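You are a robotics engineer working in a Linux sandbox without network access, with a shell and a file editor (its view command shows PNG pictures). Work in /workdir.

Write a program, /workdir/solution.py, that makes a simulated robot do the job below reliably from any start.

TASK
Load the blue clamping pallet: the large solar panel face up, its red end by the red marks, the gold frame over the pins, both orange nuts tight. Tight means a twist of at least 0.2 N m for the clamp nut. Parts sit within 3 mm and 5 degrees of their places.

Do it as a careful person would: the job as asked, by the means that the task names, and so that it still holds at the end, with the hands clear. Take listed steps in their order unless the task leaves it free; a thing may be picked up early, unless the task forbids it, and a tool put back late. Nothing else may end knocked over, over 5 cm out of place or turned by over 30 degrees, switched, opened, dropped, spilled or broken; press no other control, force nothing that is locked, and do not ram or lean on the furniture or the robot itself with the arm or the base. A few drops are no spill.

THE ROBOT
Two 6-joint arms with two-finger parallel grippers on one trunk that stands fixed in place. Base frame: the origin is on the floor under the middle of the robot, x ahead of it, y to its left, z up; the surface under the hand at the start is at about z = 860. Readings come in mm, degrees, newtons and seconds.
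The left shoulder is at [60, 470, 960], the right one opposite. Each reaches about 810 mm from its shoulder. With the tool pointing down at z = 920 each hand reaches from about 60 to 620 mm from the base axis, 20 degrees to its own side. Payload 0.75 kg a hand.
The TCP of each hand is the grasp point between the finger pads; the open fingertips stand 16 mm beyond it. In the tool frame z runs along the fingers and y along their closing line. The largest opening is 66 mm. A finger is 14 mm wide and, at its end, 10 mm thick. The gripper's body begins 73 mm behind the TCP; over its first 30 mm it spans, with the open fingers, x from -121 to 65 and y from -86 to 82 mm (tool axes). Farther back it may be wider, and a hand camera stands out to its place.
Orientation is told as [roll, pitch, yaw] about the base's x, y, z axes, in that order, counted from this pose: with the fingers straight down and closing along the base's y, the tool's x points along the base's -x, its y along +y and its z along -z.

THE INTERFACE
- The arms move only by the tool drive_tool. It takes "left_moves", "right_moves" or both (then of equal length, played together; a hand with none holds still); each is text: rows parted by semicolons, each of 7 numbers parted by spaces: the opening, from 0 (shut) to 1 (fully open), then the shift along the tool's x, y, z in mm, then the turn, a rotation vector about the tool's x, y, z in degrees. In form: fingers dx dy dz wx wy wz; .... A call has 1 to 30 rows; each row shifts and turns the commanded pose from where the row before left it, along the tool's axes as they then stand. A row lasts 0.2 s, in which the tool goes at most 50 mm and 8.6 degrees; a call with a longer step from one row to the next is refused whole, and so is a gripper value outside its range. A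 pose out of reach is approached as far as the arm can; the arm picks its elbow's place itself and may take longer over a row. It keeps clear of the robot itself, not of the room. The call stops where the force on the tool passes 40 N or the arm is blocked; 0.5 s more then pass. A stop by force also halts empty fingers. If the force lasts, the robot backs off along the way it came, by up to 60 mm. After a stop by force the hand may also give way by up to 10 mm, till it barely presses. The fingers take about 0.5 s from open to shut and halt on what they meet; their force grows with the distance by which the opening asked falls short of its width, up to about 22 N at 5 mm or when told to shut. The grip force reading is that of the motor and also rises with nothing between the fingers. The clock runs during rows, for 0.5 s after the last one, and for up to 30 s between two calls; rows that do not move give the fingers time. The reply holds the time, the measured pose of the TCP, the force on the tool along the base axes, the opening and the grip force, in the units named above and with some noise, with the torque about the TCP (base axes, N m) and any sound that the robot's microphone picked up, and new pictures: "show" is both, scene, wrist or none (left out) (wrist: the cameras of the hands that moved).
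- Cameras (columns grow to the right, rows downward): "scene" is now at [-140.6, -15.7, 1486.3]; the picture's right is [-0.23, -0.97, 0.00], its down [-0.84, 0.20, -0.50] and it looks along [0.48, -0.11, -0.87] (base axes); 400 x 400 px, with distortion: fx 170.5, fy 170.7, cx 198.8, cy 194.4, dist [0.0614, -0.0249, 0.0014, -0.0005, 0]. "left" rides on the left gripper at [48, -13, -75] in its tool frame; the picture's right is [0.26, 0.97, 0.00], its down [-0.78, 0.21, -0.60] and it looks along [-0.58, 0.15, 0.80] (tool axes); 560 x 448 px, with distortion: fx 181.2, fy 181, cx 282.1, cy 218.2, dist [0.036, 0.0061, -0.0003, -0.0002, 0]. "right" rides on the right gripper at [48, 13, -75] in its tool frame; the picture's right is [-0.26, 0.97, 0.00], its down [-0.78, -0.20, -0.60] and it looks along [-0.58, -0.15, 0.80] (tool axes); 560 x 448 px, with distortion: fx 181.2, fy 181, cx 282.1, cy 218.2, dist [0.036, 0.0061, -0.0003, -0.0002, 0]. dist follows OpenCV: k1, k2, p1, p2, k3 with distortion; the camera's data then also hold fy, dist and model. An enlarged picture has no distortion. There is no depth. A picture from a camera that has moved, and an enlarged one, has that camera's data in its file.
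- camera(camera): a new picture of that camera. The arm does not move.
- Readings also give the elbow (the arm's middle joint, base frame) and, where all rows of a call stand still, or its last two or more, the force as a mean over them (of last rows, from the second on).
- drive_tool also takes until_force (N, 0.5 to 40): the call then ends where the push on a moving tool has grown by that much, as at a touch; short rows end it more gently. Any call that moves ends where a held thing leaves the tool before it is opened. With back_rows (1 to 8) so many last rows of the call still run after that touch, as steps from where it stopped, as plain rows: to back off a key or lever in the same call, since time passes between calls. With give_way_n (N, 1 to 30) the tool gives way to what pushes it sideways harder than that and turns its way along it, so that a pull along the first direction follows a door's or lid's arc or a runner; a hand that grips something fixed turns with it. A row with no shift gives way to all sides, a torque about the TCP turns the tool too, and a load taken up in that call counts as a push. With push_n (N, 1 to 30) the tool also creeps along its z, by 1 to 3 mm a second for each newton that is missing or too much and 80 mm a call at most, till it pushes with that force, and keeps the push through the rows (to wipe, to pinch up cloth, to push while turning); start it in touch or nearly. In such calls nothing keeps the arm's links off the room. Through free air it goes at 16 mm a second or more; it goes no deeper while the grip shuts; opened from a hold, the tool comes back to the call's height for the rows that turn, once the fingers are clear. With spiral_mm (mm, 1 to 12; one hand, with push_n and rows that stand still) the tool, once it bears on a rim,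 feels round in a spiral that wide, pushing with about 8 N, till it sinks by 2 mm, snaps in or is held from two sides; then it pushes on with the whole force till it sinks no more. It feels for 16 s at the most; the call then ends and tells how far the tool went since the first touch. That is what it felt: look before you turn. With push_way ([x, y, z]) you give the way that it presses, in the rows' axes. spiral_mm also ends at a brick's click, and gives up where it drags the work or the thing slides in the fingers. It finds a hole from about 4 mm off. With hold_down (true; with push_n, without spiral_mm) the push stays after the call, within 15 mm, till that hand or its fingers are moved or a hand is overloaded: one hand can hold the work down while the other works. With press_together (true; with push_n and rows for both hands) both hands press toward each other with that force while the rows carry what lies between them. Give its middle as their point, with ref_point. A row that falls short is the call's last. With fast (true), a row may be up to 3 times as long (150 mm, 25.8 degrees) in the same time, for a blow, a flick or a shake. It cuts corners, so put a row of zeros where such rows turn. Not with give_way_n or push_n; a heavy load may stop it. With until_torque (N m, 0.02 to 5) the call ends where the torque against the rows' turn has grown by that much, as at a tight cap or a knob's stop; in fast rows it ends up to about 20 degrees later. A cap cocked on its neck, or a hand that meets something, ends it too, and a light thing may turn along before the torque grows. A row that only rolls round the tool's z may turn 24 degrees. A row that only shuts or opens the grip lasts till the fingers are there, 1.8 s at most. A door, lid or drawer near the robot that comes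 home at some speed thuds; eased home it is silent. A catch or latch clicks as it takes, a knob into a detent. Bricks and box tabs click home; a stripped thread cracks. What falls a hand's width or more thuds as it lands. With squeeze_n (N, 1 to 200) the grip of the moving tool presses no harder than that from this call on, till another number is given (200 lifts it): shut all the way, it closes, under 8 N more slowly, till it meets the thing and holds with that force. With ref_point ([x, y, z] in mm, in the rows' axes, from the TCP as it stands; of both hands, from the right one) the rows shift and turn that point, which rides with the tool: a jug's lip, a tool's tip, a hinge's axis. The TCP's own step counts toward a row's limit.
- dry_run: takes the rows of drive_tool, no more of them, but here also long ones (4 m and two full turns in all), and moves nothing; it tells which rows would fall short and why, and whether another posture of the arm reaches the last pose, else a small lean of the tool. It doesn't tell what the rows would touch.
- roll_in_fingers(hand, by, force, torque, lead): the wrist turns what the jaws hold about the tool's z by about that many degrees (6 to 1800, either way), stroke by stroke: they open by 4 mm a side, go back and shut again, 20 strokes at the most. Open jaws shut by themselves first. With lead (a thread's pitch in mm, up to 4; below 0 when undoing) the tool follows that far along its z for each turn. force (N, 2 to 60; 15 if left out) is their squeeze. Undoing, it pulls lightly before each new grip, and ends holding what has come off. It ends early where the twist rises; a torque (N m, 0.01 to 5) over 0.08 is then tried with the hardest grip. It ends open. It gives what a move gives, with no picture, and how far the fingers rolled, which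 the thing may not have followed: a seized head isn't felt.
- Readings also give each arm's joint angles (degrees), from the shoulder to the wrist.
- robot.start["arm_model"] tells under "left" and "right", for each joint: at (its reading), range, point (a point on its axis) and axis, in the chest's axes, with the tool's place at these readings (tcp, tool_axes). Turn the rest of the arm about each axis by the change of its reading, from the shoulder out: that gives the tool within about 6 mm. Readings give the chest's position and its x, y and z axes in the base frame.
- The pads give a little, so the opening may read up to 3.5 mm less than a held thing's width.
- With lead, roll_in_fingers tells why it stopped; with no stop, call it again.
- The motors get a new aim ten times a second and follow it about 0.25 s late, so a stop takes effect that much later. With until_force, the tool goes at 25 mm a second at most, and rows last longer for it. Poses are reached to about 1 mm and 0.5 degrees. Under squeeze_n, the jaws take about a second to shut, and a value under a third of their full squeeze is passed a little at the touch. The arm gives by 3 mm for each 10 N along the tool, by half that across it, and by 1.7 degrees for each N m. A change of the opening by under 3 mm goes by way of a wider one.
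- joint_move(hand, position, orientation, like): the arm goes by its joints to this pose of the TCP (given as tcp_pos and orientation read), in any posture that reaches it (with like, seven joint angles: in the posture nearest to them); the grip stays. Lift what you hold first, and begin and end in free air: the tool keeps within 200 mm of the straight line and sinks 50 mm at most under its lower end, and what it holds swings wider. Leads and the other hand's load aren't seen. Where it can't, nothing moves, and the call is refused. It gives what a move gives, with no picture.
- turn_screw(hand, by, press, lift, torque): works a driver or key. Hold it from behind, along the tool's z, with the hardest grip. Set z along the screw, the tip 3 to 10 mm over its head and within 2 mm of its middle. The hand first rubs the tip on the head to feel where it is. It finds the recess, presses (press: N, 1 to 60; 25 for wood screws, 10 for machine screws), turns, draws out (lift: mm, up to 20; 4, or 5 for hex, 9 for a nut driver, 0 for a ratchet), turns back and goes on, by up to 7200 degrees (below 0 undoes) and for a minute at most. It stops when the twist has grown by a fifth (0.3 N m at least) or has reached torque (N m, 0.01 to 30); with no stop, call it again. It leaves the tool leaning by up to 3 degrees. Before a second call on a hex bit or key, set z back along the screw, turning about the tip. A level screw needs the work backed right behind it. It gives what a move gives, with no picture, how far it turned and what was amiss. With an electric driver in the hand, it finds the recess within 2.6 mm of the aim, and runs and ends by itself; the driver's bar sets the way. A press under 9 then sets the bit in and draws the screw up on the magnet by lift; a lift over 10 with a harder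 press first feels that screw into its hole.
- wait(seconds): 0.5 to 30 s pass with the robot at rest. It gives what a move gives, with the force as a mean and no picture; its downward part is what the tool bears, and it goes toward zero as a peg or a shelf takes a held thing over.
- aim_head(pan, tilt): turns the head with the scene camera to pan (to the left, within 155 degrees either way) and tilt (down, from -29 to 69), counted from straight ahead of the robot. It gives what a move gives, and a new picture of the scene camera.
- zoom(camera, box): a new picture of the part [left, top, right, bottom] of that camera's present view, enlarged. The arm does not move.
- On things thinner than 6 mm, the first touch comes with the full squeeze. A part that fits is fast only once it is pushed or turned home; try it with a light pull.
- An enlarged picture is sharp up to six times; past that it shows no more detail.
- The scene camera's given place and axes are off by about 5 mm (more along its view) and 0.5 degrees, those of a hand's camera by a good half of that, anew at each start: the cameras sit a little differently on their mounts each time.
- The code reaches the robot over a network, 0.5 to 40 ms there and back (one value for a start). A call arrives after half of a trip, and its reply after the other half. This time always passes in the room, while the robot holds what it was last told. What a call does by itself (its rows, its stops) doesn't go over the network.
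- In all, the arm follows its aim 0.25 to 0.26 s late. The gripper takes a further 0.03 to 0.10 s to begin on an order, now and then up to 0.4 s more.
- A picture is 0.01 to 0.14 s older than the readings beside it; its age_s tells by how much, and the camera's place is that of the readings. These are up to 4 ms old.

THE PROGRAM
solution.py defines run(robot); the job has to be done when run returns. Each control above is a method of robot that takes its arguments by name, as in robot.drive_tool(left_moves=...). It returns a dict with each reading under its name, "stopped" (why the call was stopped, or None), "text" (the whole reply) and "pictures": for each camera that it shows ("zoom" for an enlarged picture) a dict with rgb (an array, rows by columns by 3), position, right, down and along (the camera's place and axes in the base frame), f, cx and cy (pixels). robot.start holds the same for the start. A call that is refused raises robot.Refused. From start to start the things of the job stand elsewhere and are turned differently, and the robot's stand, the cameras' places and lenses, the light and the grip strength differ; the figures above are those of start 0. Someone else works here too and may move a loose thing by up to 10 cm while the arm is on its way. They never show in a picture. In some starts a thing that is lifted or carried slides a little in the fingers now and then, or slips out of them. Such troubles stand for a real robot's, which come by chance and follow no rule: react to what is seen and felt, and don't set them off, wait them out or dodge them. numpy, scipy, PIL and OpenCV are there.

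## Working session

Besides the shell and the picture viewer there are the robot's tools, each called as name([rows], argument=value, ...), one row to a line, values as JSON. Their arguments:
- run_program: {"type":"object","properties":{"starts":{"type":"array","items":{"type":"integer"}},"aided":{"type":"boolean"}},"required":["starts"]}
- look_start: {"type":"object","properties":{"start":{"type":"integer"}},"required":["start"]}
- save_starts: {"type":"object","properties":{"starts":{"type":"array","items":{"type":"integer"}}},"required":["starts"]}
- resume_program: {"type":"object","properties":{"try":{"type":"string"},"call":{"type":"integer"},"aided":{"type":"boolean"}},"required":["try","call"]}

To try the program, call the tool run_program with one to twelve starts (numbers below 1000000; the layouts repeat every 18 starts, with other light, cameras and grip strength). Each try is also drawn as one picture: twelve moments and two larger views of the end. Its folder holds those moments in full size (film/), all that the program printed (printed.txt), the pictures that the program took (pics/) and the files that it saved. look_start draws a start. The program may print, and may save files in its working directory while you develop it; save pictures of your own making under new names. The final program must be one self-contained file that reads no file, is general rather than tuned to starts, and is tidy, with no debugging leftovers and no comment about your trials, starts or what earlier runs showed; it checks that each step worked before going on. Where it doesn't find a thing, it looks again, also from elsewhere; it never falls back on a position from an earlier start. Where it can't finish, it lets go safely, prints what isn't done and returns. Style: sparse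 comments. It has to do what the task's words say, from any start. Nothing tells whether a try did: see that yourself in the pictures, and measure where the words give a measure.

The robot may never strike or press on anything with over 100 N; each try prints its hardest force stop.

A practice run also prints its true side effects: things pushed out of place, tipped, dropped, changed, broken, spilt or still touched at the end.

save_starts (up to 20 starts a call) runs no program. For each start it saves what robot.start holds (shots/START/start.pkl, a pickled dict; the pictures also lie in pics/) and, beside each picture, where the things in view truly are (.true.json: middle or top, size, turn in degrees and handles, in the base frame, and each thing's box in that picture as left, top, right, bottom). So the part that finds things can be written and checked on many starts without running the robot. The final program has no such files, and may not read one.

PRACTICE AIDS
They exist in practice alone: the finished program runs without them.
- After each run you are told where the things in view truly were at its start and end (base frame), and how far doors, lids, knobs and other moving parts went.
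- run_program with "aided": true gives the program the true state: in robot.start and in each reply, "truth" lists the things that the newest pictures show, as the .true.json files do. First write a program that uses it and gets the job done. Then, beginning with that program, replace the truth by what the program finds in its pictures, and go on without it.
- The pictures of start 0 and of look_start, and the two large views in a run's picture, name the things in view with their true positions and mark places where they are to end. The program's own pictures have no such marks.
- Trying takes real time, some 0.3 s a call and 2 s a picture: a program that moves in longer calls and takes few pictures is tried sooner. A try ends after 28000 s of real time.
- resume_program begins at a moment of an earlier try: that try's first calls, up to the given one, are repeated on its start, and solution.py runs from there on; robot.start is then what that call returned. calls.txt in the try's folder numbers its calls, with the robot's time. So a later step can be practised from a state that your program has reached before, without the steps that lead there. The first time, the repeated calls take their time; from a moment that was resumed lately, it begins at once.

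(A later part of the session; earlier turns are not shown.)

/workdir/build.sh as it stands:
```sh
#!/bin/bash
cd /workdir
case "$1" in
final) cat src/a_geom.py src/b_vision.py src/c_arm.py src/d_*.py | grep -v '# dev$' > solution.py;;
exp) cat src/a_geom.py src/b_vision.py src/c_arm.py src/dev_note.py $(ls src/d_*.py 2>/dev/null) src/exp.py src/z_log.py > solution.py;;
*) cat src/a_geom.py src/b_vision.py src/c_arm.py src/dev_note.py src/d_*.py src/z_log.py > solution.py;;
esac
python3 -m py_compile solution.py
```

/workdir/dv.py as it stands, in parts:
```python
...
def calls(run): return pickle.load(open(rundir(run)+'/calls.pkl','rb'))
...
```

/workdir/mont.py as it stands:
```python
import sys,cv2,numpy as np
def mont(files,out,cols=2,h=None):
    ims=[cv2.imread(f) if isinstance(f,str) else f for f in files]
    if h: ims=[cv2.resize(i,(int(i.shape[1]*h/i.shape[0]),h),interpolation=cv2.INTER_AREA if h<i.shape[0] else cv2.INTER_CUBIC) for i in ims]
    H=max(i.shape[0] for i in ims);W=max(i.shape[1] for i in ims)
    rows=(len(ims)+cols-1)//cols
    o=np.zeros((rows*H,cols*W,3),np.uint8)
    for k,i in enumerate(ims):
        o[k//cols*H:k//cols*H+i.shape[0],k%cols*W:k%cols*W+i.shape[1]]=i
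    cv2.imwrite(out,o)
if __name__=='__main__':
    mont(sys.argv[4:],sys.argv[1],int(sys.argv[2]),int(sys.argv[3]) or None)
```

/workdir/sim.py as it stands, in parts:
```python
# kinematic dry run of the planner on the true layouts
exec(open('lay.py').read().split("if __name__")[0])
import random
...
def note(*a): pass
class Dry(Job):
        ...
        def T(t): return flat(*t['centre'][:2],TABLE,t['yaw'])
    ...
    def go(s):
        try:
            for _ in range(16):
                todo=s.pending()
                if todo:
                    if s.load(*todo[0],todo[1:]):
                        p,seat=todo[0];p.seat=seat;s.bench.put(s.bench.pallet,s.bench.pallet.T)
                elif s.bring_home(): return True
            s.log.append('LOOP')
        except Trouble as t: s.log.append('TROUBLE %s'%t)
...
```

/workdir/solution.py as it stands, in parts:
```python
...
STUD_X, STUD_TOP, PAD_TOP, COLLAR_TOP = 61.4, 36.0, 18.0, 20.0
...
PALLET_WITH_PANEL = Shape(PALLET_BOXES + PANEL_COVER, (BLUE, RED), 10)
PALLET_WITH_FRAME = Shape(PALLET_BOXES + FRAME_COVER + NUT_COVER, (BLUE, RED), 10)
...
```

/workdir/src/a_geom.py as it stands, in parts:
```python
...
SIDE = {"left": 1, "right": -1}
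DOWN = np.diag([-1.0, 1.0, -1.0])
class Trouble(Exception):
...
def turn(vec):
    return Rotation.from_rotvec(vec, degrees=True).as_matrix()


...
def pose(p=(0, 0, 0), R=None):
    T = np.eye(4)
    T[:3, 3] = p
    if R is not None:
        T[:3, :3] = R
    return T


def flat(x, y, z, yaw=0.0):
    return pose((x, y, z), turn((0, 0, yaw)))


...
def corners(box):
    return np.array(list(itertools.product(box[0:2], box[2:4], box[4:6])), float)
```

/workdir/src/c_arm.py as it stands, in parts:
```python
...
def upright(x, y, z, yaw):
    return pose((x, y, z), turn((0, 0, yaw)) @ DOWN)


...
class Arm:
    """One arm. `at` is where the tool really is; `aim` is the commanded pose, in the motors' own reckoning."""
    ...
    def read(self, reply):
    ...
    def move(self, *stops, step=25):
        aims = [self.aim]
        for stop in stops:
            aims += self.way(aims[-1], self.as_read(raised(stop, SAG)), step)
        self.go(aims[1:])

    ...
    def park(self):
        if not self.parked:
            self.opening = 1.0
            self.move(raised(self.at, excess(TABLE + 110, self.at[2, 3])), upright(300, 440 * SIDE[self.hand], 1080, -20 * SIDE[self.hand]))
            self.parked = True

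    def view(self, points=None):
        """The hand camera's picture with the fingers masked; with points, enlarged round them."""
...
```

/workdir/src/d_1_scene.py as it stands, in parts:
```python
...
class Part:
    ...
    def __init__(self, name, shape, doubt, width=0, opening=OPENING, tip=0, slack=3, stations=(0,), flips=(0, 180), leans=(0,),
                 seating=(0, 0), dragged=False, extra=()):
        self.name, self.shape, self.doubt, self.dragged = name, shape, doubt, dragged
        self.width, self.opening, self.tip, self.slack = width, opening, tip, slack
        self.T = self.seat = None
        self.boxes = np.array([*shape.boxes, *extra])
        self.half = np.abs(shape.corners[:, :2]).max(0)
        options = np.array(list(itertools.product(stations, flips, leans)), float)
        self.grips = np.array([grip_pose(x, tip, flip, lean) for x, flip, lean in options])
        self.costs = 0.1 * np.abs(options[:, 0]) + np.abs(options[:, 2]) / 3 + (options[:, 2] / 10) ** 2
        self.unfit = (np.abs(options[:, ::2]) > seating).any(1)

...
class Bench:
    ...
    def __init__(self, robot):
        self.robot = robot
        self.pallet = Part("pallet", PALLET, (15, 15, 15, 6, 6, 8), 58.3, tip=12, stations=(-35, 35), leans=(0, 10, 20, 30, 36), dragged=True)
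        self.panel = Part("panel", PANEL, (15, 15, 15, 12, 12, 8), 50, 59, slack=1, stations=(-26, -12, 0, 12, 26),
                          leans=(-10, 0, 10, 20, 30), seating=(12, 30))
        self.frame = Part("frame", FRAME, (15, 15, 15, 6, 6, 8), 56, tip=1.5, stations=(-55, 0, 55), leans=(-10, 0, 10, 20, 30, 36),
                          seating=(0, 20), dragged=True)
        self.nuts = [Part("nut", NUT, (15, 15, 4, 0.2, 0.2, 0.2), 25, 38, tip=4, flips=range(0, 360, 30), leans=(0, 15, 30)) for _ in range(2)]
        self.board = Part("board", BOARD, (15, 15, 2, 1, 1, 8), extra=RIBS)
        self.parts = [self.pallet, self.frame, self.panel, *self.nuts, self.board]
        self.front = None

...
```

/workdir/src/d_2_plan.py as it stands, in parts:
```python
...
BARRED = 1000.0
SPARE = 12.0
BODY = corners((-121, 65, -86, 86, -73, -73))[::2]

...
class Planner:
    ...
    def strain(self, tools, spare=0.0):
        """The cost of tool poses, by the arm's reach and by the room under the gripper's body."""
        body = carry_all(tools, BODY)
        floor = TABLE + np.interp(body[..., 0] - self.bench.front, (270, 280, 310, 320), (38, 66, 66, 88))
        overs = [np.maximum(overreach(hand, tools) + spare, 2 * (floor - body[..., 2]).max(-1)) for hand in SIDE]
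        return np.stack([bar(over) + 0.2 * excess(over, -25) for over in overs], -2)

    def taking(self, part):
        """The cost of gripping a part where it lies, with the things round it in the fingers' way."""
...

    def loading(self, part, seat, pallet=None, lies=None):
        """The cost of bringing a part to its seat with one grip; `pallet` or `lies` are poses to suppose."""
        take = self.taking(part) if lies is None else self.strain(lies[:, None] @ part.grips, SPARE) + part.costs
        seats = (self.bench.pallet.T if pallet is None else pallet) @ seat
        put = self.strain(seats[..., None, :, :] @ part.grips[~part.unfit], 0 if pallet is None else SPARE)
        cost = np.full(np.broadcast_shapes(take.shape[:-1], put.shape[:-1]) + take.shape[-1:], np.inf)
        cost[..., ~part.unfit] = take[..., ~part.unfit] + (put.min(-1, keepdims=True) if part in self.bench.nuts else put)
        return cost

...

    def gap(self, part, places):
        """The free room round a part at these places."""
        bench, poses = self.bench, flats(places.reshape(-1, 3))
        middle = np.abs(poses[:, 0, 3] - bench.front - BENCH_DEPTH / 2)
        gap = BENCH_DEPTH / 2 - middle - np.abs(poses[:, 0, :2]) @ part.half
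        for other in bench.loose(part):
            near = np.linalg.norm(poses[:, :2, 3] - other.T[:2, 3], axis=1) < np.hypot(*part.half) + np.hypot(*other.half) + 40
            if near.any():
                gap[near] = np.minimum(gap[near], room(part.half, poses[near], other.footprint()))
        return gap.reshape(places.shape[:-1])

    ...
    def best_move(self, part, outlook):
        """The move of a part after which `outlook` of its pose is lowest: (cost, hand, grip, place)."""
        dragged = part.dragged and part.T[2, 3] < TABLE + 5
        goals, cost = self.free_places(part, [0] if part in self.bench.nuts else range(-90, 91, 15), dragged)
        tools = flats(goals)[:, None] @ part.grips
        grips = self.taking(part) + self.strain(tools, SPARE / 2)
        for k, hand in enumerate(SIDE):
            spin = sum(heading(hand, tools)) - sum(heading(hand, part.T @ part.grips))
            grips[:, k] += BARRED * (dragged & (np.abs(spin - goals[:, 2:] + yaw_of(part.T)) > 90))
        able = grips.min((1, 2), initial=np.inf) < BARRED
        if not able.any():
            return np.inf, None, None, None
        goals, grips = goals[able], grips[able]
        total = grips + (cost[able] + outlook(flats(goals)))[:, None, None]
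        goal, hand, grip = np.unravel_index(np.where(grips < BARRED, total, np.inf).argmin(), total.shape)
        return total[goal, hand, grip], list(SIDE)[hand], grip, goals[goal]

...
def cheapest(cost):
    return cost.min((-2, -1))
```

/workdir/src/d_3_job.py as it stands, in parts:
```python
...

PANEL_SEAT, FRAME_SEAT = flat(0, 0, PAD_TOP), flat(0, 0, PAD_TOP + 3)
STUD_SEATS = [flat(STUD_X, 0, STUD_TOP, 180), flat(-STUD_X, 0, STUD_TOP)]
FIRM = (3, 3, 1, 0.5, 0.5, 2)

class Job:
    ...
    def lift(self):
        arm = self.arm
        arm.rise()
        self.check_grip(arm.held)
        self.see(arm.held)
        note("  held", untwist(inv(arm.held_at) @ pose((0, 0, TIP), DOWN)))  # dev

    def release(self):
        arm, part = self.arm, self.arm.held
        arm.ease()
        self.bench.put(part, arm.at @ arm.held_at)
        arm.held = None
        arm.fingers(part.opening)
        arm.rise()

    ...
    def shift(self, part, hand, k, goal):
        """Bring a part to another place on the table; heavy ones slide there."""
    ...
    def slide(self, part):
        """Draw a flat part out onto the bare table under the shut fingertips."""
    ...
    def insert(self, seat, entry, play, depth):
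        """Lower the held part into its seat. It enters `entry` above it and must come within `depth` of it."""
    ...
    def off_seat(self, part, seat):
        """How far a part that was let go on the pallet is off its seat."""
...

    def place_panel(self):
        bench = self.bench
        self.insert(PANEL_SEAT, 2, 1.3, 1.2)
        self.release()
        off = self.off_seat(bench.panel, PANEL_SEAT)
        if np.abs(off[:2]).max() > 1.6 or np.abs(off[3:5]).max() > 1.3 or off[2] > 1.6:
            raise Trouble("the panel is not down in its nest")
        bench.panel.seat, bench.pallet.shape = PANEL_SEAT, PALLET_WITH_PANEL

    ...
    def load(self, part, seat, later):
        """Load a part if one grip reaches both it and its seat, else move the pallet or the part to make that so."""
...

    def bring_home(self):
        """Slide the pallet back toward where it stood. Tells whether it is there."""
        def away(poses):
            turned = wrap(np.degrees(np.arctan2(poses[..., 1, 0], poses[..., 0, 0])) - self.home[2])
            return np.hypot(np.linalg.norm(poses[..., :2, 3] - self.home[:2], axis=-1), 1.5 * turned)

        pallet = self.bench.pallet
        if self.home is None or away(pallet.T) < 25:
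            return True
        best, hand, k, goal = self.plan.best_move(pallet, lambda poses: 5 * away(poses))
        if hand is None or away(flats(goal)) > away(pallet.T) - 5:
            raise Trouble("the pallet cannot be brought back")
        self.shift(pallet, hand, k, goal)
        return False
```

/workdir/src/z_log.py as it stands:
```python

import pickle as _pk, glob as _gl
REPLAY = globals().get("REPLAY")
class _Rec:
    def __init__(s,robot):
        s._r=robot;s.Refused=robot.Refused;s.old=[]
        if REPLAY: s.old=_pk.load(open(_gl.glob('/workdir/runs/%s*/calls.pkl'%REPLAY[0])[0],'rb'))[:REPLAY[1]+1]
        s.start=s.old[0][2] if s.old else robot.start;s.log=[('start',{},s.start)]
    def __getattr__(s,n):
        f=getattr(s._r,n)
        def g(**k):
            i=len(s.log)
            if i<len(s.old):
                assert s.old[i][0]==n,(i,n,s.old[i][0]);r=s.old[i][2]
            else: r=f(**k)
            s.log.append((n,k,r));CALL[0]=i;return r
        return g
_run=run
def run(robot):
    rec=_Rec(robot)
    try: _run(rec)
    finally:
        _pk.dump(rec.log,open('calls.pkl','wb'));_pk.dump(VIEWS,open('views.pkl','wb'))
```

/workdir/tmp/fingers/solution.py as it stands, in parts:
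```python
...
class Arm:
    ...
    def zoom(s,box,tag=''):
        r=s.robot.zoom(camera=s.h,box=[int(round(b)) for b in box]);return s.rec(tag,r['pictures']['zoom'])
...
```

```bash
cd /workdir && python3 - <<'E'
s=open('src/d_2_plan.py').read()
a=s.index('    def loading(');b=s.index('    def gap(')
s=s[:a]+'''    def seating(self, part, pallet=None):
        """The cost of holding a part in its seat, with the pallet where it is or at supposed poses."""
        poses, spare = (self.bench.pallet.T, 0) if pallet is None else (pallet, SPARE)
        costs = [self.strain((poses @ seat)[..., None, :, :] @ part.grips[part.seating], spare) for seat in part.seats]
        if part in self.bench.nuts:
            return sum(cost.min(-1, keepdims=True) for cost in costs)
        return costs[0]

    def loading(self, part, pallet=None, lies=None):
        """The cost of bringing a part to its seat with one grip, over its seating grips; `lies` are supposed poses of it."""
        take = self.taking(part) if lies is None else self.strain(lies[:, None] @ part.grips, SPARE) + part.costs
        return take[..., part.seating] + self.seating(part, pallet)

    def prospect(self, part, pallet=None):
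        """The least cost of loading a part, if need be by laying it down and gripping it anew."""
        regrip = 150 + (self.taking(part).min(-1) + (self.seating(part, pallet) + part.costs[part.seating]).min(-1)).min(-1)
        return np.minimum(cheapest(self.loading(part, pallet)), regrip)

'''+s[b:]
s=s.replace("[0] if part in self.bench.nuts else range(-90, 91, 15), dragged)","[0] if part in self.bench.nuts else range(-105, 106, 15) if dragged else range(-180, 180, 20), dragged)")
open('src/d_2_plan.py','w').write(s)

s=open('src/d_1_scene.py').read()
s=s.replace("seating=(0, 0), dragged=False, extra=()):","seating=(0, 0), seats=(), dragged=False, extra=()):")
s=s.replace("self.name, self.shape, self.doubt, self.dragged = name, shape, doubt, dragged","self.name, self.shape, self.doubt, self.seats, self.dragged = name, shape, doubt, seats, dragged")
s=s.replace("self.unfit = (np.abs(options[:, ::2]) > seating).any(1)","self.seating = np.flatnonzero((np.abs(options[:, ::2]) <= seating).all(1))")
s=s.replace("seating=(12, 30))","seating=(12, 30), seats=[flat(0, 0, PAD_TOP)])")
s=s.replace("seating=(0, 20), dragged=True)","seating=(0, 20), seats=[flat(0, 0, PAD_TOP + 3)], dragged=True)")
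s=s.replace("flips=range(0, 360, 30), leans=(0, 15, 30)) for _ in range(2)]","flips=range(0, 360, 30), leans=(0, 15, 30),\n                          seats=[flat(STUD_X, 0, STUD_TOP, 180), flat(-STUD_X, 0, STUD_TOP)]) for _ in range(2)]")
open('src/d_1_scene.py','w').write(s)

s=open('src/d_3_job.py').read()
s=s.replace('''PANEL_SEAT, FRAME_SEAT = flat(0, 0, PAD_TOP), flat(0, 0, PAD_TOP + 3)
STUD_SEATS = [flat(STUD_X, 0, STUD_TOP, 180), flat(-STUD_X, 0, STUD_TOP)]
''','')
a=s.index('    def place_panel(');b=s.index('    def bring_home(')
s=s[:a]+'''    def place_panel(self, panel):
        seat = panel.seats[0]
        self.insert(seat, 2, 1.3, 1.2)
        self.release()
        off = self.off_seat(panel, seat)
        if np.abs(off[:2]).max() > 1.6 or np.abs(off[3:5]).max() > 1.3 or off[2] > 1.6:
            raise Trouble("the panel is not down in its nest")
        panel.seat, self.bench.pallet.shape = seat, PALLET_WITH_PANEL

    def place_frame(self, frame):
        seat = frame.seats[0]
        self.insert(seat, 15, 2.5, 3)
        self.release()
        off = self.off_seat(frame, seat)
        if np.abs(off).max() > 2.5:
            raise Trouble("the frame is not down over the pins")
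        frame.seat, self.bench.pallet.shape = seat, PALLET_WITH_FRAME

    # -------- the order of the work

    def pending(self):
        """The parts that are still to be loaded, in their order."""
        bench = self.bench
        nuts = sorted(bench.nuts, key=lambda nut: np.linalg.norm(nut.T[:2, 3] - bench.pallet.T[:2, 3]))
        return [part for part in (bench.panel, bench.frame, *nuts) if part.seat is None]

    def fetch(self, part, later):
        """Pick a part up if one grip reaches both it and its seat; else move the pallet or the part to make that so."""
        plan = self.plan
        cost = plan.loading(part)
        if cost.min() < BARRED:
            hand, k = np.unravel_index(cost.argmin(), cost.shape)
            self.take(part, list(SIDE)[hand], part.seating[k])
            self.lift()
            return True

        def ahead(pallet=None):
            return 0.03 * sum(plan.prospect(other, pallet) for other in later)

        moves = [(*plan.best_move(self.bench.pallet, lambda poses: plan.prospect(part, poses) + ahead(poses)), self.bench.pallet),
                 (*plan.best_move(part, lambda poses: cheapest(plan.loading(part, lies=poses)) + ahead()), part)]
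        best, hand, k, goal, thing = min(moves, key=lambda move: move[0])
        note("PLAN", part.name, cost.min(), [m[0] for m in moves])  # dev
        if part is self.bench.panel and plan.taking(part).min() >= BARRED:
            self.slide(part)
        elif best < cost.min() + ahead():
            self.shift(thing, hand, k, goal)
        else:
            raise Trouble("the %s cannot be brought to the pallet" % part.name)
        return False

'''+s[b:]
open('src/d_3_job.py','w').write(s)
s=open('sim.py').read()
s=s.replace('''                    if s.load(*todo[0],todo[1:]):
                        p,seat=todo[0];p.seat=seat;''','''                    if s.fetch(todo[0],todo[1:]):
                        p=todo[0];p.seat=p.seats[-(len(todo)==1)];''')
open('sim.py','w').write(s)
E
python3 sim.py 0; time python3 sim.py 8
```

```text
0 None 2 panel:r +26/-10 ->448,-236,-20 | PANEL:r +0/0 | pallet:r -35/0 ->338,-30,-15 | FRAME:l +0/10 | pallet:l -35/0 ->338,100,-75 | NUT:l +0/0 | NUT:l +0/0 | pallet:r +35/20 ->348,-90,+90
1 None 7 pallet:l -35/0 ->428,90,-45 | panel:r -26/0 ->398,-68,+160 | PANEL:r +12/30 | pallet:l -35/0 ->398,40,+30 | pallet:l -35/0 ->398,40,+0 | pallet:l -35/0 ->398,40,+0 | pallet:l -35/0 ->398,40,+0 | pallet:l -35/0 ->398,40,+0 | pallet:l -35/0 ->398,40,+0 | pallet:l -35/0 ->398,40,+0 | pallet:l -35/0 ->398,40,+0 | pallet:l -35/0 ->398,40,+0 | pallet:l -35/0 ->398,40,+0 | pallet:l -35/0 ->398,40,+0 | pallet:l -35/0 ->398,40,+0 | pallet:l -35/0 ->398,40,+0 | LOOP
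2 None 1 panel:r +0/10 ->378,-48,+100 | TROUBLE the panel cannot be brought to the pallet
3 None 1 PANEL:r +0/0 | pallet:r -35/0 ->328,-20,-15 | FRAME:l +0/0 | pallet:l -35/0 ->358,60,+30 | NUT:l +0/0 | NUT:l +0/0 | pallet:r -35/10 ->368,-70,-15
4 None 2 PANEL:r +12/30 | pallet:r +35/30 ->449,50,+30 | frame:l +0/10 ->559,320,+105 | FRAME:l +0/10 | pallet:l -35/0 ->449,140,+0 | NUT:l +0/0 | NUT:l +0/0 | pallet:l -35/36 ->529,20,+0 | pallet:r +35/36 ->549,0,-30
5 None 1 panel:r -26/0 ->288,-226,-20 | PANEL:r +0/10 | FRAME:l +0/0 | NUT:l +0/0 | NUT:l +0/0
6 None 1 PANEL:r +12/10 | FRAME:l +0/0 | pallet:l +35/0 ->328,90,-15 | NUT:l +0/0 | NUT:l +0/0 | pallet:l +35/0 ->338,30,+15
7 None 1 PANEL:r +0/0 | FRAME:l +0/10 | pallet:l -35/0 ->318,80,-15 | NUT:l +0/0 | NUT:l +0/0 | pallet:l -35/0 ->328,-20,+15
8 None 1 PANEL:r +12/-10 | pallet:r +35/0 ->398,-30,+15 | FRAME:l +0/20 | pallet:l -35/10 ->448,120,-60 | NUT:l +0/0 | NUT:l +0/0 | pallet:r +35/36 ->468,-80,+45
9 None 1 pallet:l -35/0 ->408,40,-105 | PANEL:r +0/20 | FRAME:l +0/0 | pallet:l -35/0 ->418,160,+0 | NUT:l +0/0 | NUT:l +0/0 | pallet:l -35/10 ->478,70,+105
10 None 11 pallet:l -35/0 ->358,70,-60 | pallet:l -35/0 ->358,70,+0 | pallet:l -35/0 ->358,70,+0 | pallet:l -35/0 ->358,70,+0 | pallet:l -35/0 ->358,70,+0 | pallet:l -35/0 ->358,70,+0 | pallet:l -35/0 ->358,70,+0 | pallet:l -35/0 ->358,70,+0 | pallet:l -35/0 ->358,70,+0 | pallet:l -35/0 ->358,70,+0 | pallet:l -35/0 ->358,70,+0 | pallet:l -35/0 ->358,70,+0 | pallet:l -35/0 ->358,70,+0 | pallet:l -35/0 ->358,70,+0 | pallet:l -35/0 ->358,70,+0 | pallet:l -35/0 ->358,70,+0 | LOOP
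11 None 1 PANEL:r +0/20 | FRAME:l +0/0 | pallet:l -35/0 ->388,120,-15 | NUT:l +0/0 | NUT:l +0/0 | pallet:l -35/0 ->378,50,+15
12 None 1 PANEL:r +0/30 | FRAME:l +0/10 | pallet:l +35/0 ->378,80,+30 | NUT:l +0/0 | NUT:l +0/0 | pallet:l +35/0 ->408,50,-30
13 None 1 PANEL:r +0/0 | FRAME:l +0/10 | pallet:l -35/0 ->368,60,+75 | NUT:l +0/0 | NUT:l +0/0 | pallet:l -35/0 ->368,-20,-75
14 None 1 PANEL:r +0/20 | FRAME:l +0/0 | pallet:l +35/0 ->368,70,-60 | NUT:l +0/0 | NUT:l +0/0 | pallet:l +35/0 ->388,40,+60
15 None 2 slide [-32.  70.   0.] | PANEL:r +0/0 | pallet:r -35/0 ->328,0,-60 | FRAME:l +0/0 | pallet:l -35/0 ->368,70,+30 | NUT:l +0/0 | NUT:l +0/0 | pallet:r -35/10 ->398,-70,+29
16 None 0 PANEL:l +0/20 | FRAME:l +0/0 | NUT:l +0/0 | NUT:l +0/0
17 None 1 pallet:l -35/10 ->358,20,-15 | PANEL:r +12/0 | FRAME:l +0/0 | pallet:l -35/0 ->408,100,-29 | NUT:l +0/0 | NUT:l +0/0 | pallet:l -35/10 ->428,0,+45
1 0 7 [moved pallet [385. 124. -90.]] | panel:r -26/0 ->388,-27,+20 | PANEL:l +12/-10 | pallet:l -35/0 ->408,40,-15 | pallet:l -35/0 ->408,40,+0 | pallet:l -35/0 ->418,40,-15 | pallet:l -35/0 ->418,40,+0 | pallet:l -35/0 ->398,40,+15 | pallet:l -35/0 ->398,40,+0 | pallet:l -35/0 ->398,30,+0 | pallet:l -35/0 ->398,40,+0 | pallet:l -35/0 ->408,40,-15 | pallet:l -35/0 ->408,40,+0 | pallet:l -35/0 ->418,40,-15 | pallet:l -35/0 ->408,30,+15 | pallet:l -35/0 ->398,40,+0 | pallet:l -35/0 ->398,40,+0 | LOOP
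1 1 7 [moved pallet [413.  60. -93.]] | pallet:l -35/0 ->438,80,-30 | panel:r -26/0 ->408,-71,+160 | PANEL:r +12/30 | pallet:l -35/0 ->408,30,+30 | pallet:l -35/0 ->418,30,-15 | pallet:l -35/10 ->418,30,+0 | pallet:l -35/0 ->418,30,+0 | pallet:l -35/0 ->408,30,+15 | pallet:l -35/0 ->408,30,+0 | pallet:l -35/0 ->408,30,+0 | pallet:l -35/0 ->408,30,+0 | pallet:l -35/0 ->418,30,-15 | pallet:l -35/0 ->418,30,+0 | pallet:l -35/0 ->418,30,+0 | pallet:l -35/0 ->408,30,+15 | pallet:l -35/0 ->418,30,-15 | LOOP
1 2 7 [moved nut [520. 231. -63.]] | pallet:l -35/0 ->439,80,-45 | pallet:l -35/0 ->419,90,+15 | panel:r -26/0 ->409,-67,+160 | PANEL:r +12/30 | pallet:l -35/0 ->419,30,+0 | pallet:l -35/0 ->409,30,+15 | pallet:l -35/0 ->419,30,-15 | pallet:l -35/10 ->419,30,+0 | pallet:l -35/0 ->419,30,+0 | pallet:l -35/10 ->419,30,+0 | pallet:l -35/0 ->409,30,+15 | pallet:l -35/0 ->409,30,+0 | pallet:l -35/0 ->409,30,+0 | pallet:l -35/0 ->409,30,+0 | pallet:l -35/0 ->419,30,-15 | pallet:l -35/0 ->409,30,+15 | LOOP
1 3 7 [moved panel [ 385. -120.   54.]] | pallet:l -35/0 ->425,80,-45 | pallet:l -35/0 ->405,90,+15 | panel:r +0/0 ->405,-60,+140 | PANEL:r +12/30 | pallet:l -35/0 ->395,40,+15 | pallet:l -35/0 ->395,40,+0 | pallet:l -35/0 ->395,40,+0 | pallet:l -35/0 ->395,40,+0 | pallet:l -35/0 ->395,40,+0 | pallet:l -35/0 ->405,40,-15 | pallet:l -35/0 ->405,40,+0 | pallet:l -35/0 ->405,40,+0 | pallet:l -35/0 ->405,40,+0 | pallet:l -35/0 ->405,40,+0 | pallet:l -35/0 ->395,40,+0 | pallet:l -35/0 ->395,40,+0 | LOOP
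1 4 7 [moved nut [577. 360. -39.]] | pallet:l -35/0 ->432,90,-45 | panel:r -26/0 ->402,-40,-80 | PANEL:l -12/20 | pallet:l -35/0 ->412,30,+30 | pallet:l -35/0 ->402,40,+0 | pallet:l -35/0 ->412,30,+0 | pallet:l -35/0 ->412,30,+0 | pallet:l -35/0 ->412,30,+0 | pallet:l -35/0 ->412,30,+0 | pallet:l -35/0 ->412,30,+0 | pallet:l -35/0 ->412,30,+0 | pallet:l -35/0 ->412,30,+0 | pallet:l -35/0 ->412,30,+0 | pallet:l -35/0 ->412,30,+0 | pallet:l -35/0 ->412,30,+0 | pallet:l -35/0 ->402,30,+15 | LOOP
1 5 7 [moved panel [ 394. -292.   95.]] | PANEL:r +12/30 | pallet:l -35/0 ->409,30,-15 | pallet:l -35/0 ->409,30,+0 | pallet:l -35/0 ->409,30,+0 | pallet:l -35/0 ->409,30,+0 | pallet:l -35/0 ->409,30,+0 | pallet:l -35/0 ->409,30,+0 | pallet:l -35/0 ->419,20,+0 | pallet:l -35/10 ->419,30,+0 | pallet:l -35/0 ->419,30,+0 | pallet:l -35/0 ->419,30,+0 | pallet:l -35/10 ->419,20,+0 | pallet:l -35/10 ->419,30,+0 | pallet:l -35/10 ->419,20,+0 | pallet:l -35/0 ->409,30,+0 | pallet:l -35/0 ->409,30,+0 | LOOP
1 6 8 [moved nut [376. 147. -48.]] | pallet:l -35/0 ->435,70,-45 | panel:r -26/0 ->405,-80,+160 | PANEL:r +12/30 | pallet:l -35/10 ->425,30,+15 | pallet:l -35/10 ->415,30,+0 | pallet:l -35/0 ->415,30,+0 | pallet:l -35/0 ->415,30,+0 | pallet:l -35/0 ->405,30,+15 | pallet:l -35/0 ->415,20,-15 | pallet:l -35/10 ->415,30,+0 | pallet:l -35/0 ->405,30,+15 | pallet:l -35/0 ->405,30,+0 | pallet:l -35/0 ->405,30,+0 | pallet:l -35/0 ->415,30,+0 | pallet:l -35/0 ->415,30,+0 | pallet:l -35/10 ->415,20,+0 | LOOP
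1 7 8 [moved frame [567.  10.  78.]] | pallet:l -35/0 ->428,90,-30 | pallet:l -35/0 ->428,90,+0 | pallet:l -35/0 ->438,80,+0 | pallet:l -35/0 ->418,90,+15 | pallet:l -35/0 ->418,90,+0 | pallet:l -35/0 ->418,90,+0 | pallet:l -35/0 ->418,90,+0 | pallet:l -35/0 ->428,90,-15 | panel:r -26/10 ->408,-57,+160 | PANEL:r +12/30 | pallet:l -35/0 ->418,30,+15 | pallet:l -35/0 ->418,30,+0 | pallet:l -35/0 ->418,30,+0 | pallet:l -35/0 ->408,30,+0 | pallet:l -35/0 ->418,30,+0 | pallet:l -35/0 ->418,30,+0 | LOOP
2 0 1 [moved panel [ 501. -162.    6.]] | panel:r +0/0 ->352,-61,+100 | TROUBLE the panel cannot be brought to the pallet
2 2 1 [moved frame [391.  80.  88.]] | panel:r +0/10 ->344,-69,+80 | TROUBLE the panel cannot be brought to the pallet
2 3 1 [moved frame [335.  35.  92.]] | TROUBLE the panel cannot be brought to the pallet
4 0 2 [moved nut [ 497.  306. -151.]] | pallet:r +35/30 ->459,40,+30 | PANEL:r +12/30 | frame:l +0/-10 ->579,340,+105 | FRAME:l +0/20 | pallet:l -35/10 ->459,140,+0 | TROUBLE the nut cannot be brought to the pallet
4 2 2 [moved frame [526. 166. 178.]] | PANEL:r +12/30 | pallet:r +35/30 ->449,40,+30 | frame:l +0/0 ->569,310,+105 | FRAME:l +0/10 | pallet:l -35/0 ->449,150,+0 | NUT:l +0/0 | NUT:l +0/0 | pallet:l -35/36 ->539,20,+0 | TROUBLE the pallet cannot be brought back
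4 7 2 [moved frame [509. 168. 206.]] | PANEL:r +12/30 | pallet:r +35/30 ->446,10,+30 | frame:l +0/0 ->566,290,+75 | FRAME:l +0/20 | pallet:l -35/10 ->466,150,-15 | NUT:l +0/0 | NUT:l +0/0 | pallet:l -35/36 ->536,20,+15 | TROUBLE the pallet cannot be brought back
9 2 10 [moved frame [512. 251.  30.]] | pallet:l -35/0 ->432,80,+30 | pallet:l +35/0 ->422,90,+15 | pallet:l -35/0 ->402,100,+15 | pallet:l -35/0 ->402,100,+0 | pallet:l -35/0 ->402,100,+0 | pallet:l -35/0 ->412,100,+0 | pallet:l +35/0 ->432,80,-30 | pallet:l +35/0 ->432,90,+0 | pallet:l +35/0 ->432,90,+0 | pallet:l +35/0 ->432,90,+0 | pallet:l +35/0 ->432,90,+0 | pallet:l +35/0 ->412,100,+15 | pallet:l -35/0 ->412,100,+0 | pallet:l -35/0 ->402,100,+15 | pallet:l -35/0 ->402,100,+0 | pallet:l -35/0 ->402,100,+0 | LOOP
10 1 10 [moved frame [414. 202.  24.]] | pallet:l -35/0 ->398,60,+75 | pallet:l +35/0 ->398,60,+15 | pallet:l +35/0 ->398,60,+0 | pallet:l +35/0 ->398,60,+0 | pallet:l +35/0 ->398,60,+0 | pallet:l -35/0 ->398,60,-15 | pallet:l -35/0 ->398,60,+0 | pallet:l -35/0 ->398,60,+0 | pallet:l +35/0 ->408,60,+0 | pallet:l -35/0 ->398,60,+0 | pallet:l -35/0 ->398,60,+0 | pallet:l +35/0 ->398,60,+0 | pallet:l +35/0 ->398,60,+0 | pallet:l +35/0 ->408,60,+0 | pallet:l -35/0 ->398,60,+0 | pallet:l +35/0 ->408,60,+0 | LOOP
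10 3 12 [moved nut [317. 281.  35.]] | pallet:l -35/0 ->388,60,-90 | pallet:l -35/0 ->388,60,+0 | pallet:l -35/0 ->388,60,+0 | pallet:l -35/0 ->388,60,+0 | pallet:l -35/0 ->398,60,+0 | pallet:l -35/0 ->398,60,+0 | pallet:l -35/0 ->398,60,+0 | pallet:l -35/0 ->398,60,+0 | pallet:l -35/0 ->398,60,+0 | pallet:l -35/0 ->398,60,+0 | pallet:l -35/0 ->388,60,+0 | pallet:l -35/0 ->388,60,+0 | pallet:l +35/0 ->398,60,-15 | pallet:l -35/0 ->398,60,+0 | pallet:l -35/0 ->398,60,+0 | pallet:l -35/0 ->398,60,+0 | LOOP
10 4 12 [moved nut [361. 270.  66.]] | pallet:l -35/0 ->386,60,-90 | pallet:l -35/0 ->386,60,+0 | pallet:l -35/0 ->396,60,+0 | pallet:l -35/0 ->396,60,+0 | pallet:l -35/0 ->396,60,+0 | pallet:l -35/0 ->396,60,+0 | pallet:l -35/0 ->386,60,+0 | pallet:l -35/0 ->386,60,+0 | pallet:l -35/0 ->386,60,+0 | pallet:l -35/0 ->386,60,+0 | pallet:l -35/0 ->396,60,+0 | pallet:l -35/0 ->396,60,+0 | pallet:l -35/0 ->396,60,+0 | pallet:l -35/0 ->396,60,+0 | pallet:l -35/0 ->396,60,+0 | pallet:l +35/0 ->396,60,+0 | LOOP
10 5 12 [moved nut [375. 382. -93.]] | pallet:l -35/0 ->359,70,-60 | pallet:l -35/0 ->359,70,+0 | pallet:l -35/0 ->369,70,-15 | pallet:l -35/0 ->359,70,+15 | pallet:l -35/0 ->369,70,-15 | pallet:l -35/0 ->389,60,-15 | pallet:l -35/0 ->379,60,+0 | pallet:l -35/0 ->379,60,+0 | pallet:l -35/0 ->379,60,+0 | pallet:l -35/0 ->379,60,+0 | pallet:l -35/0 ->389,50,-14 | pallet:l -35/0 ->389,60,+0 | pallet:l -35/0 ->389,60,+0 | pallet:l -35/0 ->389,60,+0 | pallet:l -35/0 ->389,60,+0 | pallet:l -35/0 ->389,60,+0 | LOOP
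16 2 9 [moved panel [454.   0. -95.]] | pallet:l -35/0 ->348,60,+0 | pallet:l -35/0 ->348,60,+0 | pallet:l -35/0 ->348,60,+0 | pallet:l -35/0 ->348,60,+0 | pallet:l -35/0 ->348,60,+0 | pallet:l -35/0 ->348,60,+0 | pallet:l -35/0 ->348,60,+0 | pallet:l -35/0 ->348,60,+0 | pallet:l -35/0 ->348,60,+0 | pallet:l -35/0 ->348,70,+15 | pallet:l -35/0 ->348,70,+0 | pallet:l -35/0 ->348,70,+0 | pallet:l -35/0 ->348,70,+0 | pallet:l -35/0 ->348,70,+0 | pallet:l -35/0 ->348,60,-15 | pallet:l -35/0 ->348,60,+0 | LOOP
real	4m14.515s
user	4m14.008s
sys	0m0.588s
```

```bash
cd /workdir && ls runs/018_start16 runs/018_start16/film | head -40; python3 - <<'E'
import cv2,glob
from mont import mont
fs=sorted(glob.glob('runs/016_start16/film/*'))
print([(f,cv2.imread(f).shape) for f in fs[:2]],len(fs))
mont([cv2.imread(fs[k]) for k in (2,4,8,9)],'tmp/a.png',2)
E
```

```text
runs/018_start16:
calls.pkl
calls.txt
film
film.png
pics
printed.txt
solution.py
views.pkl

runs/018_start16/film:
00_161s.png
01_171s.png
02_171s.png
03_183s.png
04_197s.png
05_208s.png
06_208s.png
07_219s.png
08_231s.png
09_243s.png
10_243s.png
11_252s.png
[('runs/016_start16/film/00_82s.png', (400, 640, 3)), ('runs/016_start16/film/01_90s.png', (400, 640, 3))] 12
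```

View /workdir/tmp/a.png

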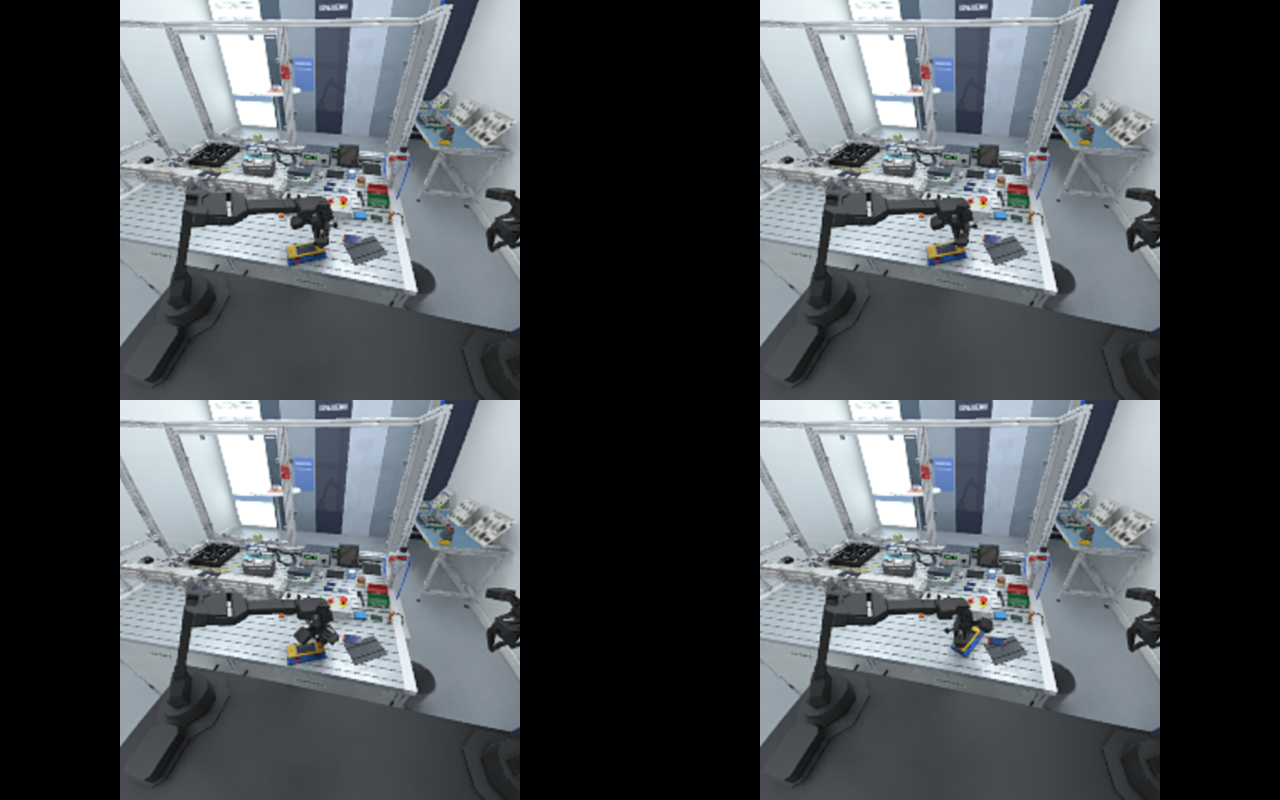

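```bash
cd /workdir && cp src/exp.py tmp/exp_nut.py && cat > src/exp.py <<'E'
def run(robot):
    arms = {h: Arm(robot, h) for h in SIDE}
    l, r = arms["left"], arms["right"]
    l.move(pose((400, 110, 1100), turn((-80, 0, 0)) @ turn((0, 0, 0)) @ DOWN))
    r.move(pose((400, -110, 1100), turn((80, 0, 0)) @ turn((0, 0, 90)) @ turn((0, 0, 0)) @ DOWN))
    note(l.at, l.joints, r.at, r.joints)
    r.view(); l.view()
    robot.aim_head(pan=0, tilt=38)
    robot.zoom(camera="scene", box=[110, 110, 290, 290])
    l.move(pose((380, 60, 1150), turn((0, -90, 0)) @ turn((0, 0, 0)) @ DOWN) )
    r.park()
    l.move(upright(330, 30, 1050, -45))
    robot.zoom(camera="scene", box=[120, 120, 280, 280])
E
./build.sh exp
```

```text
(no output)
```

run_program(starts=[16])

```text
start 16: the program ran to its end; ended at 22 s after 10 calls; force stops 0; side effects: none; picture: runs/019_start16/film.png
truly, at the start (base frame, mm): clamping pallet middle [376.0, 121.0, 878.0], turned -148.0 degrees; large solar panel middle [400.0, -38.0, 869.0], turned -92.0 degrees; clamp frame middle [351.0, 278.0, 864.0], turned 160.0 degrees; clamp nut middle [372.0, 414.0, 867.0], turned 83.0 degrees; clamp nut middle [475.0, 316.0, 867.0], turned -120.0 degrees; rubber stamp middle [555.0, -212.0, 890.0], turned -2.0 degrees; belt switch middle [575.0, 305.0, 924.0], turned to 50.0 degrees (shut 0.0, open 100.0); stopper switch middle [575.0, 250.0, 924.0], turned to 0.0 degrees (shut 0.0, open 90.0); clamp switch middle [575.0, 195.0, 924.0], turned to 0.0 degrees (shut 0.0, open 90.0); ink pad middle [553.0, -150.0, 865.0], turned -90.0 degrees; ribbed parts board middle [363.0, -96.0, 867.0], turned -59.0 degrees; main switch middle [575.0, 85.0, 923.0], turned to 90.0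 degrees (shut 0.0, open 90.0); pass bin middle [680.0, -165.0, 877.0], turned -90.0 degrees; emergency stop button middle [575.0, 20.0, 939.0], slid to 0.0 (shut 0.0, open 8.0)
truly, at the end (base frame, mm): clamping pallet middle [376.0, 121.0, 878.0], turned -148.0 degrees; large solar panel middle [400.0, -38.0, 869.0], turned -92.0 degrees; clamp frame middle [351.0, 278.0, 864.0], turned 160.0 degrees; clamp nut middle [475.0, 316.0, 867.0], turned -120.0 degrees; ribbed parts board middle [363.0, -96.0, 867.0], turned -59.0 degrees; emergency stop button middle [575.0, 20.0, 939.0], slid to 0.0 (shut 0.0, open 8.0); wiping sponge middle [550.0, -72.0, 871.0]; reset button middle [575.0, 140.0, 917.0], slid to -0.0 (shut 0.0, open 4.0); clamp switch middle [575.0, 195.0, 924.0], turned to 0.0 degrees (shut 0.0, open 90.0); ink pad middle [553.0, -150.0, 865.0], turned -90.0 degrees; rubber stamp middle [555.0, -212.0, 890.0], turned -2.0 degrees; antistatic brush middle [692.0, -72.0, 869.0], turned 10.0 degrees; pass bin middle [680.0, -165.0, 877.0], turned -90.0 degrees
truly, parts that move: belt switch turns from 0 (shut) to 100 (open) degrees: 50 at the start, 50 to 50 on the way, 50 at the end; stopper switch turns from 0 (shut) to 90 (open) degrees: 0 at the start, 0 to 0 on the way, 0 at the end; clamp switch turns from 0 (shut) to 90 (open) degrees: 0 at the start, 0 to 0 on the way, 0 at the end; main switch turns from 0 (shut) to 90 (open) degrees: 90 at the start, 90 to 90 on the way, 90 at the end; emergency stop button slides from 0 (shut) to 8 (open) mm: 0 at the start, 0 to 0 on the way, 0 at the end; reset button slides from 0 (shut) to 4 (open) mm: -0 at the start, -0 to -0 on the way, -0 at the end
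#2 [[  -1.      0.02    0.01  400.53]
 [  -0.      0.18   -0.98  112.33]
 [  -0.02   -0.98   -0.18 1107.48]
 [   0.      0.      0.      1.  ]] [-25.4   6.8  14.  -88.7  62.3  19. ] [[   0.     -1.      0.01  398.66]
 [  -0.2     0.01    0.98 -111.82]
 [  -0.98   -0.     -0.2  1100.34]
 [   0.      0.      0.      1.  ]] [  25.7    6.8   15.    88.7   61.6 -109.1]
```

```bash
cd /workdir && python3 - <<'E'
exec(open('dv.py').read())
c=calls('019')
ims=[p['rgb'][...,::-1] for n,k,r in c if n in('camera','zoom') for p in r['pictures'].values()]
ims=[(255*(cv2.resize(i,(int(i.shape[1]*600/i.shape[0]),600))/255.)**0.55).astype(np.uint8) for i in ims]
cv2.imwrite('tmp/a.png',np.vstack([np.hstack(ims[:2]),cv2.copyMakeBorder(np.hstack(ims[2:]),0,0,0,300,0)]))
E
```

```text
(no output)
```

View /workdir/tmp/a.png

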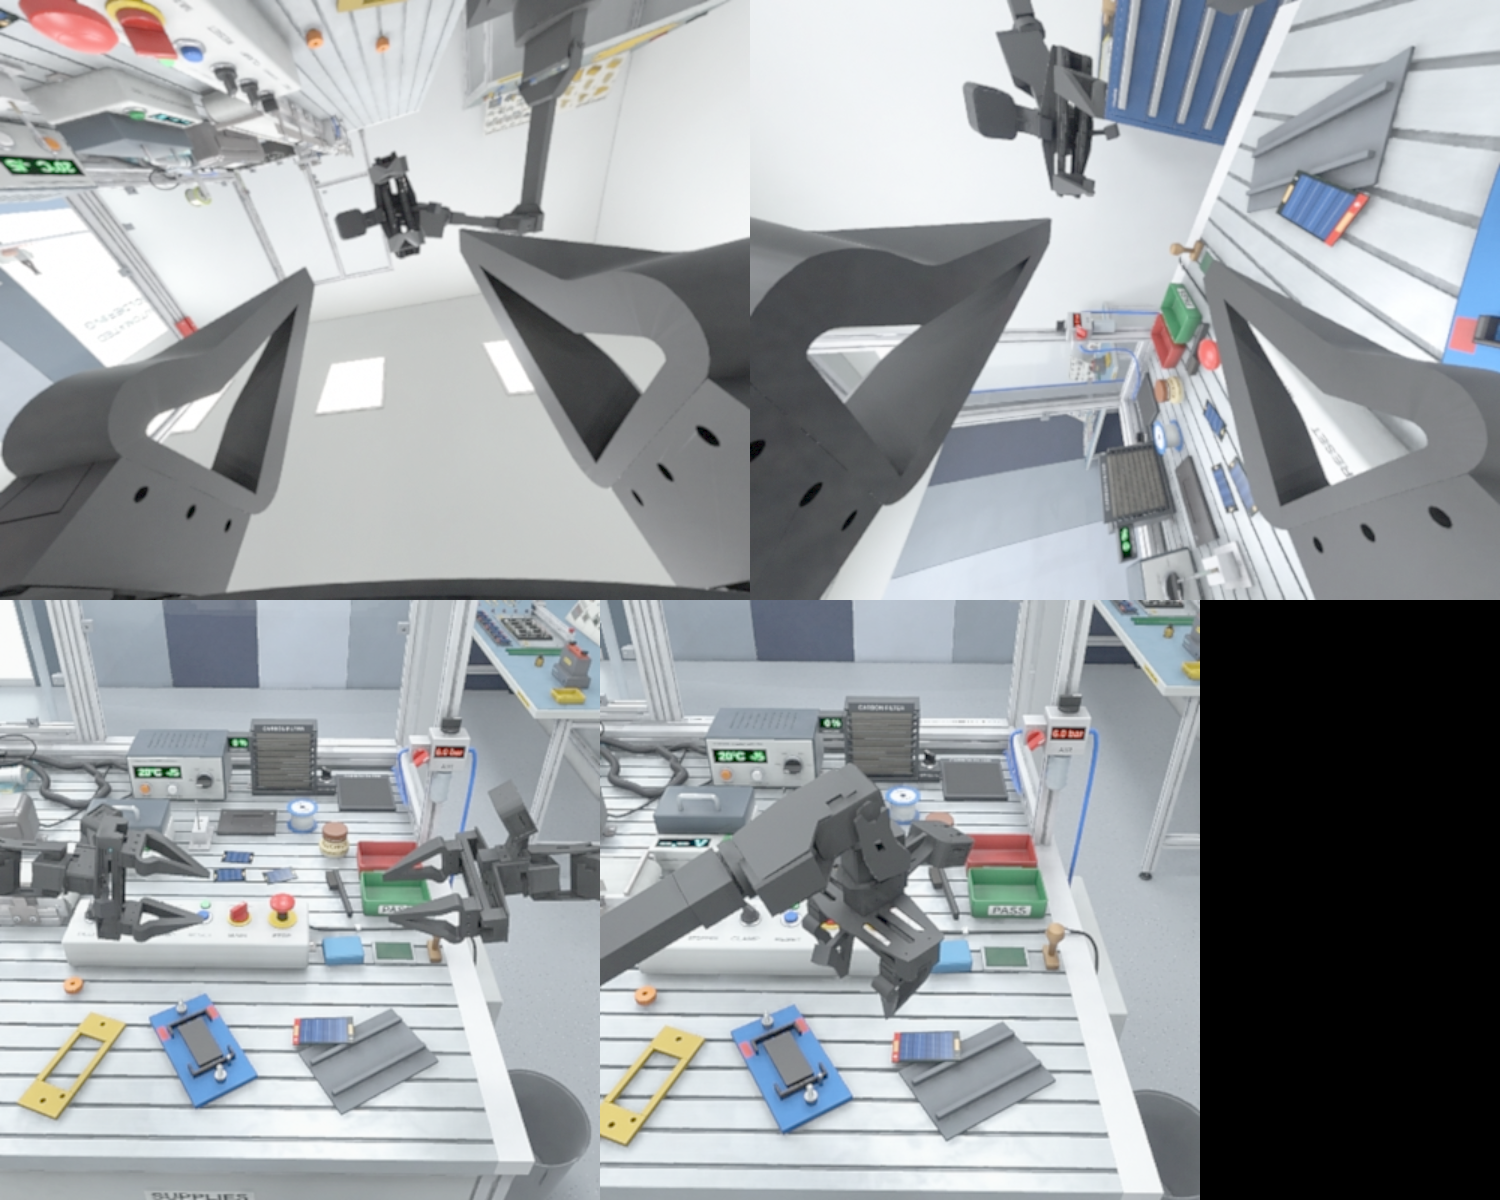

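```bash
cd /workdir && python3 - <<'E'
s=open('src/d_2_plan.py').read()
s=s.replace("BODY = corners((-121, 65, -86, 86, -73, -73))[::2]","BODY = np.array([(x, y * side, -73.0) for x, y in ((-121, 30), (-38, 86), (32, 86), (65, 28)) for side in (1, -1)])")
open('src/d_2_plan.py','w').write(s)
E
cat > tmp/dbg.py <<'E'
exec(open('sim.py').read().split("if __name__")[0])
def note(*a): print(*a)
for k in (10,1,2):
    d=Dry(k);print('==',k)
    try:
      for i in range(5):
        todo=d.pending();p=todo[0]
        print(p.name,'taking',d.plan.taking(p).min(-1),'seating',d.plan.seating(p).min(-1),'pallet',d.plan.taking(d.bench.pallet).min(-1))
        if d.fetch(p,todo[1:]): p.seat=p.seats[0];d.bench.put(d.bench.pallet,d.bench.pallet.T)
        print('   ',d.log[-1])
    except Trouble as t: print(t)
E
python3 tmp/dbg.py
```

```text
Traceback (most recent call last):
  File "/workdir/tmp/dbg.py", line 1, in <module>
    exec(open('sim.py').read().split("if __name__")[0])
    ~~~~^^^^^^^^^^^^^^^^^^^^^^^^^^^^^^^^^^^^^^^^^^^^^^^
  File "<string>", line 2
    exec(open('lay.py').read().split("
                                     ^
SyntaxError: unterminated string literal (detected at line 2)
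```

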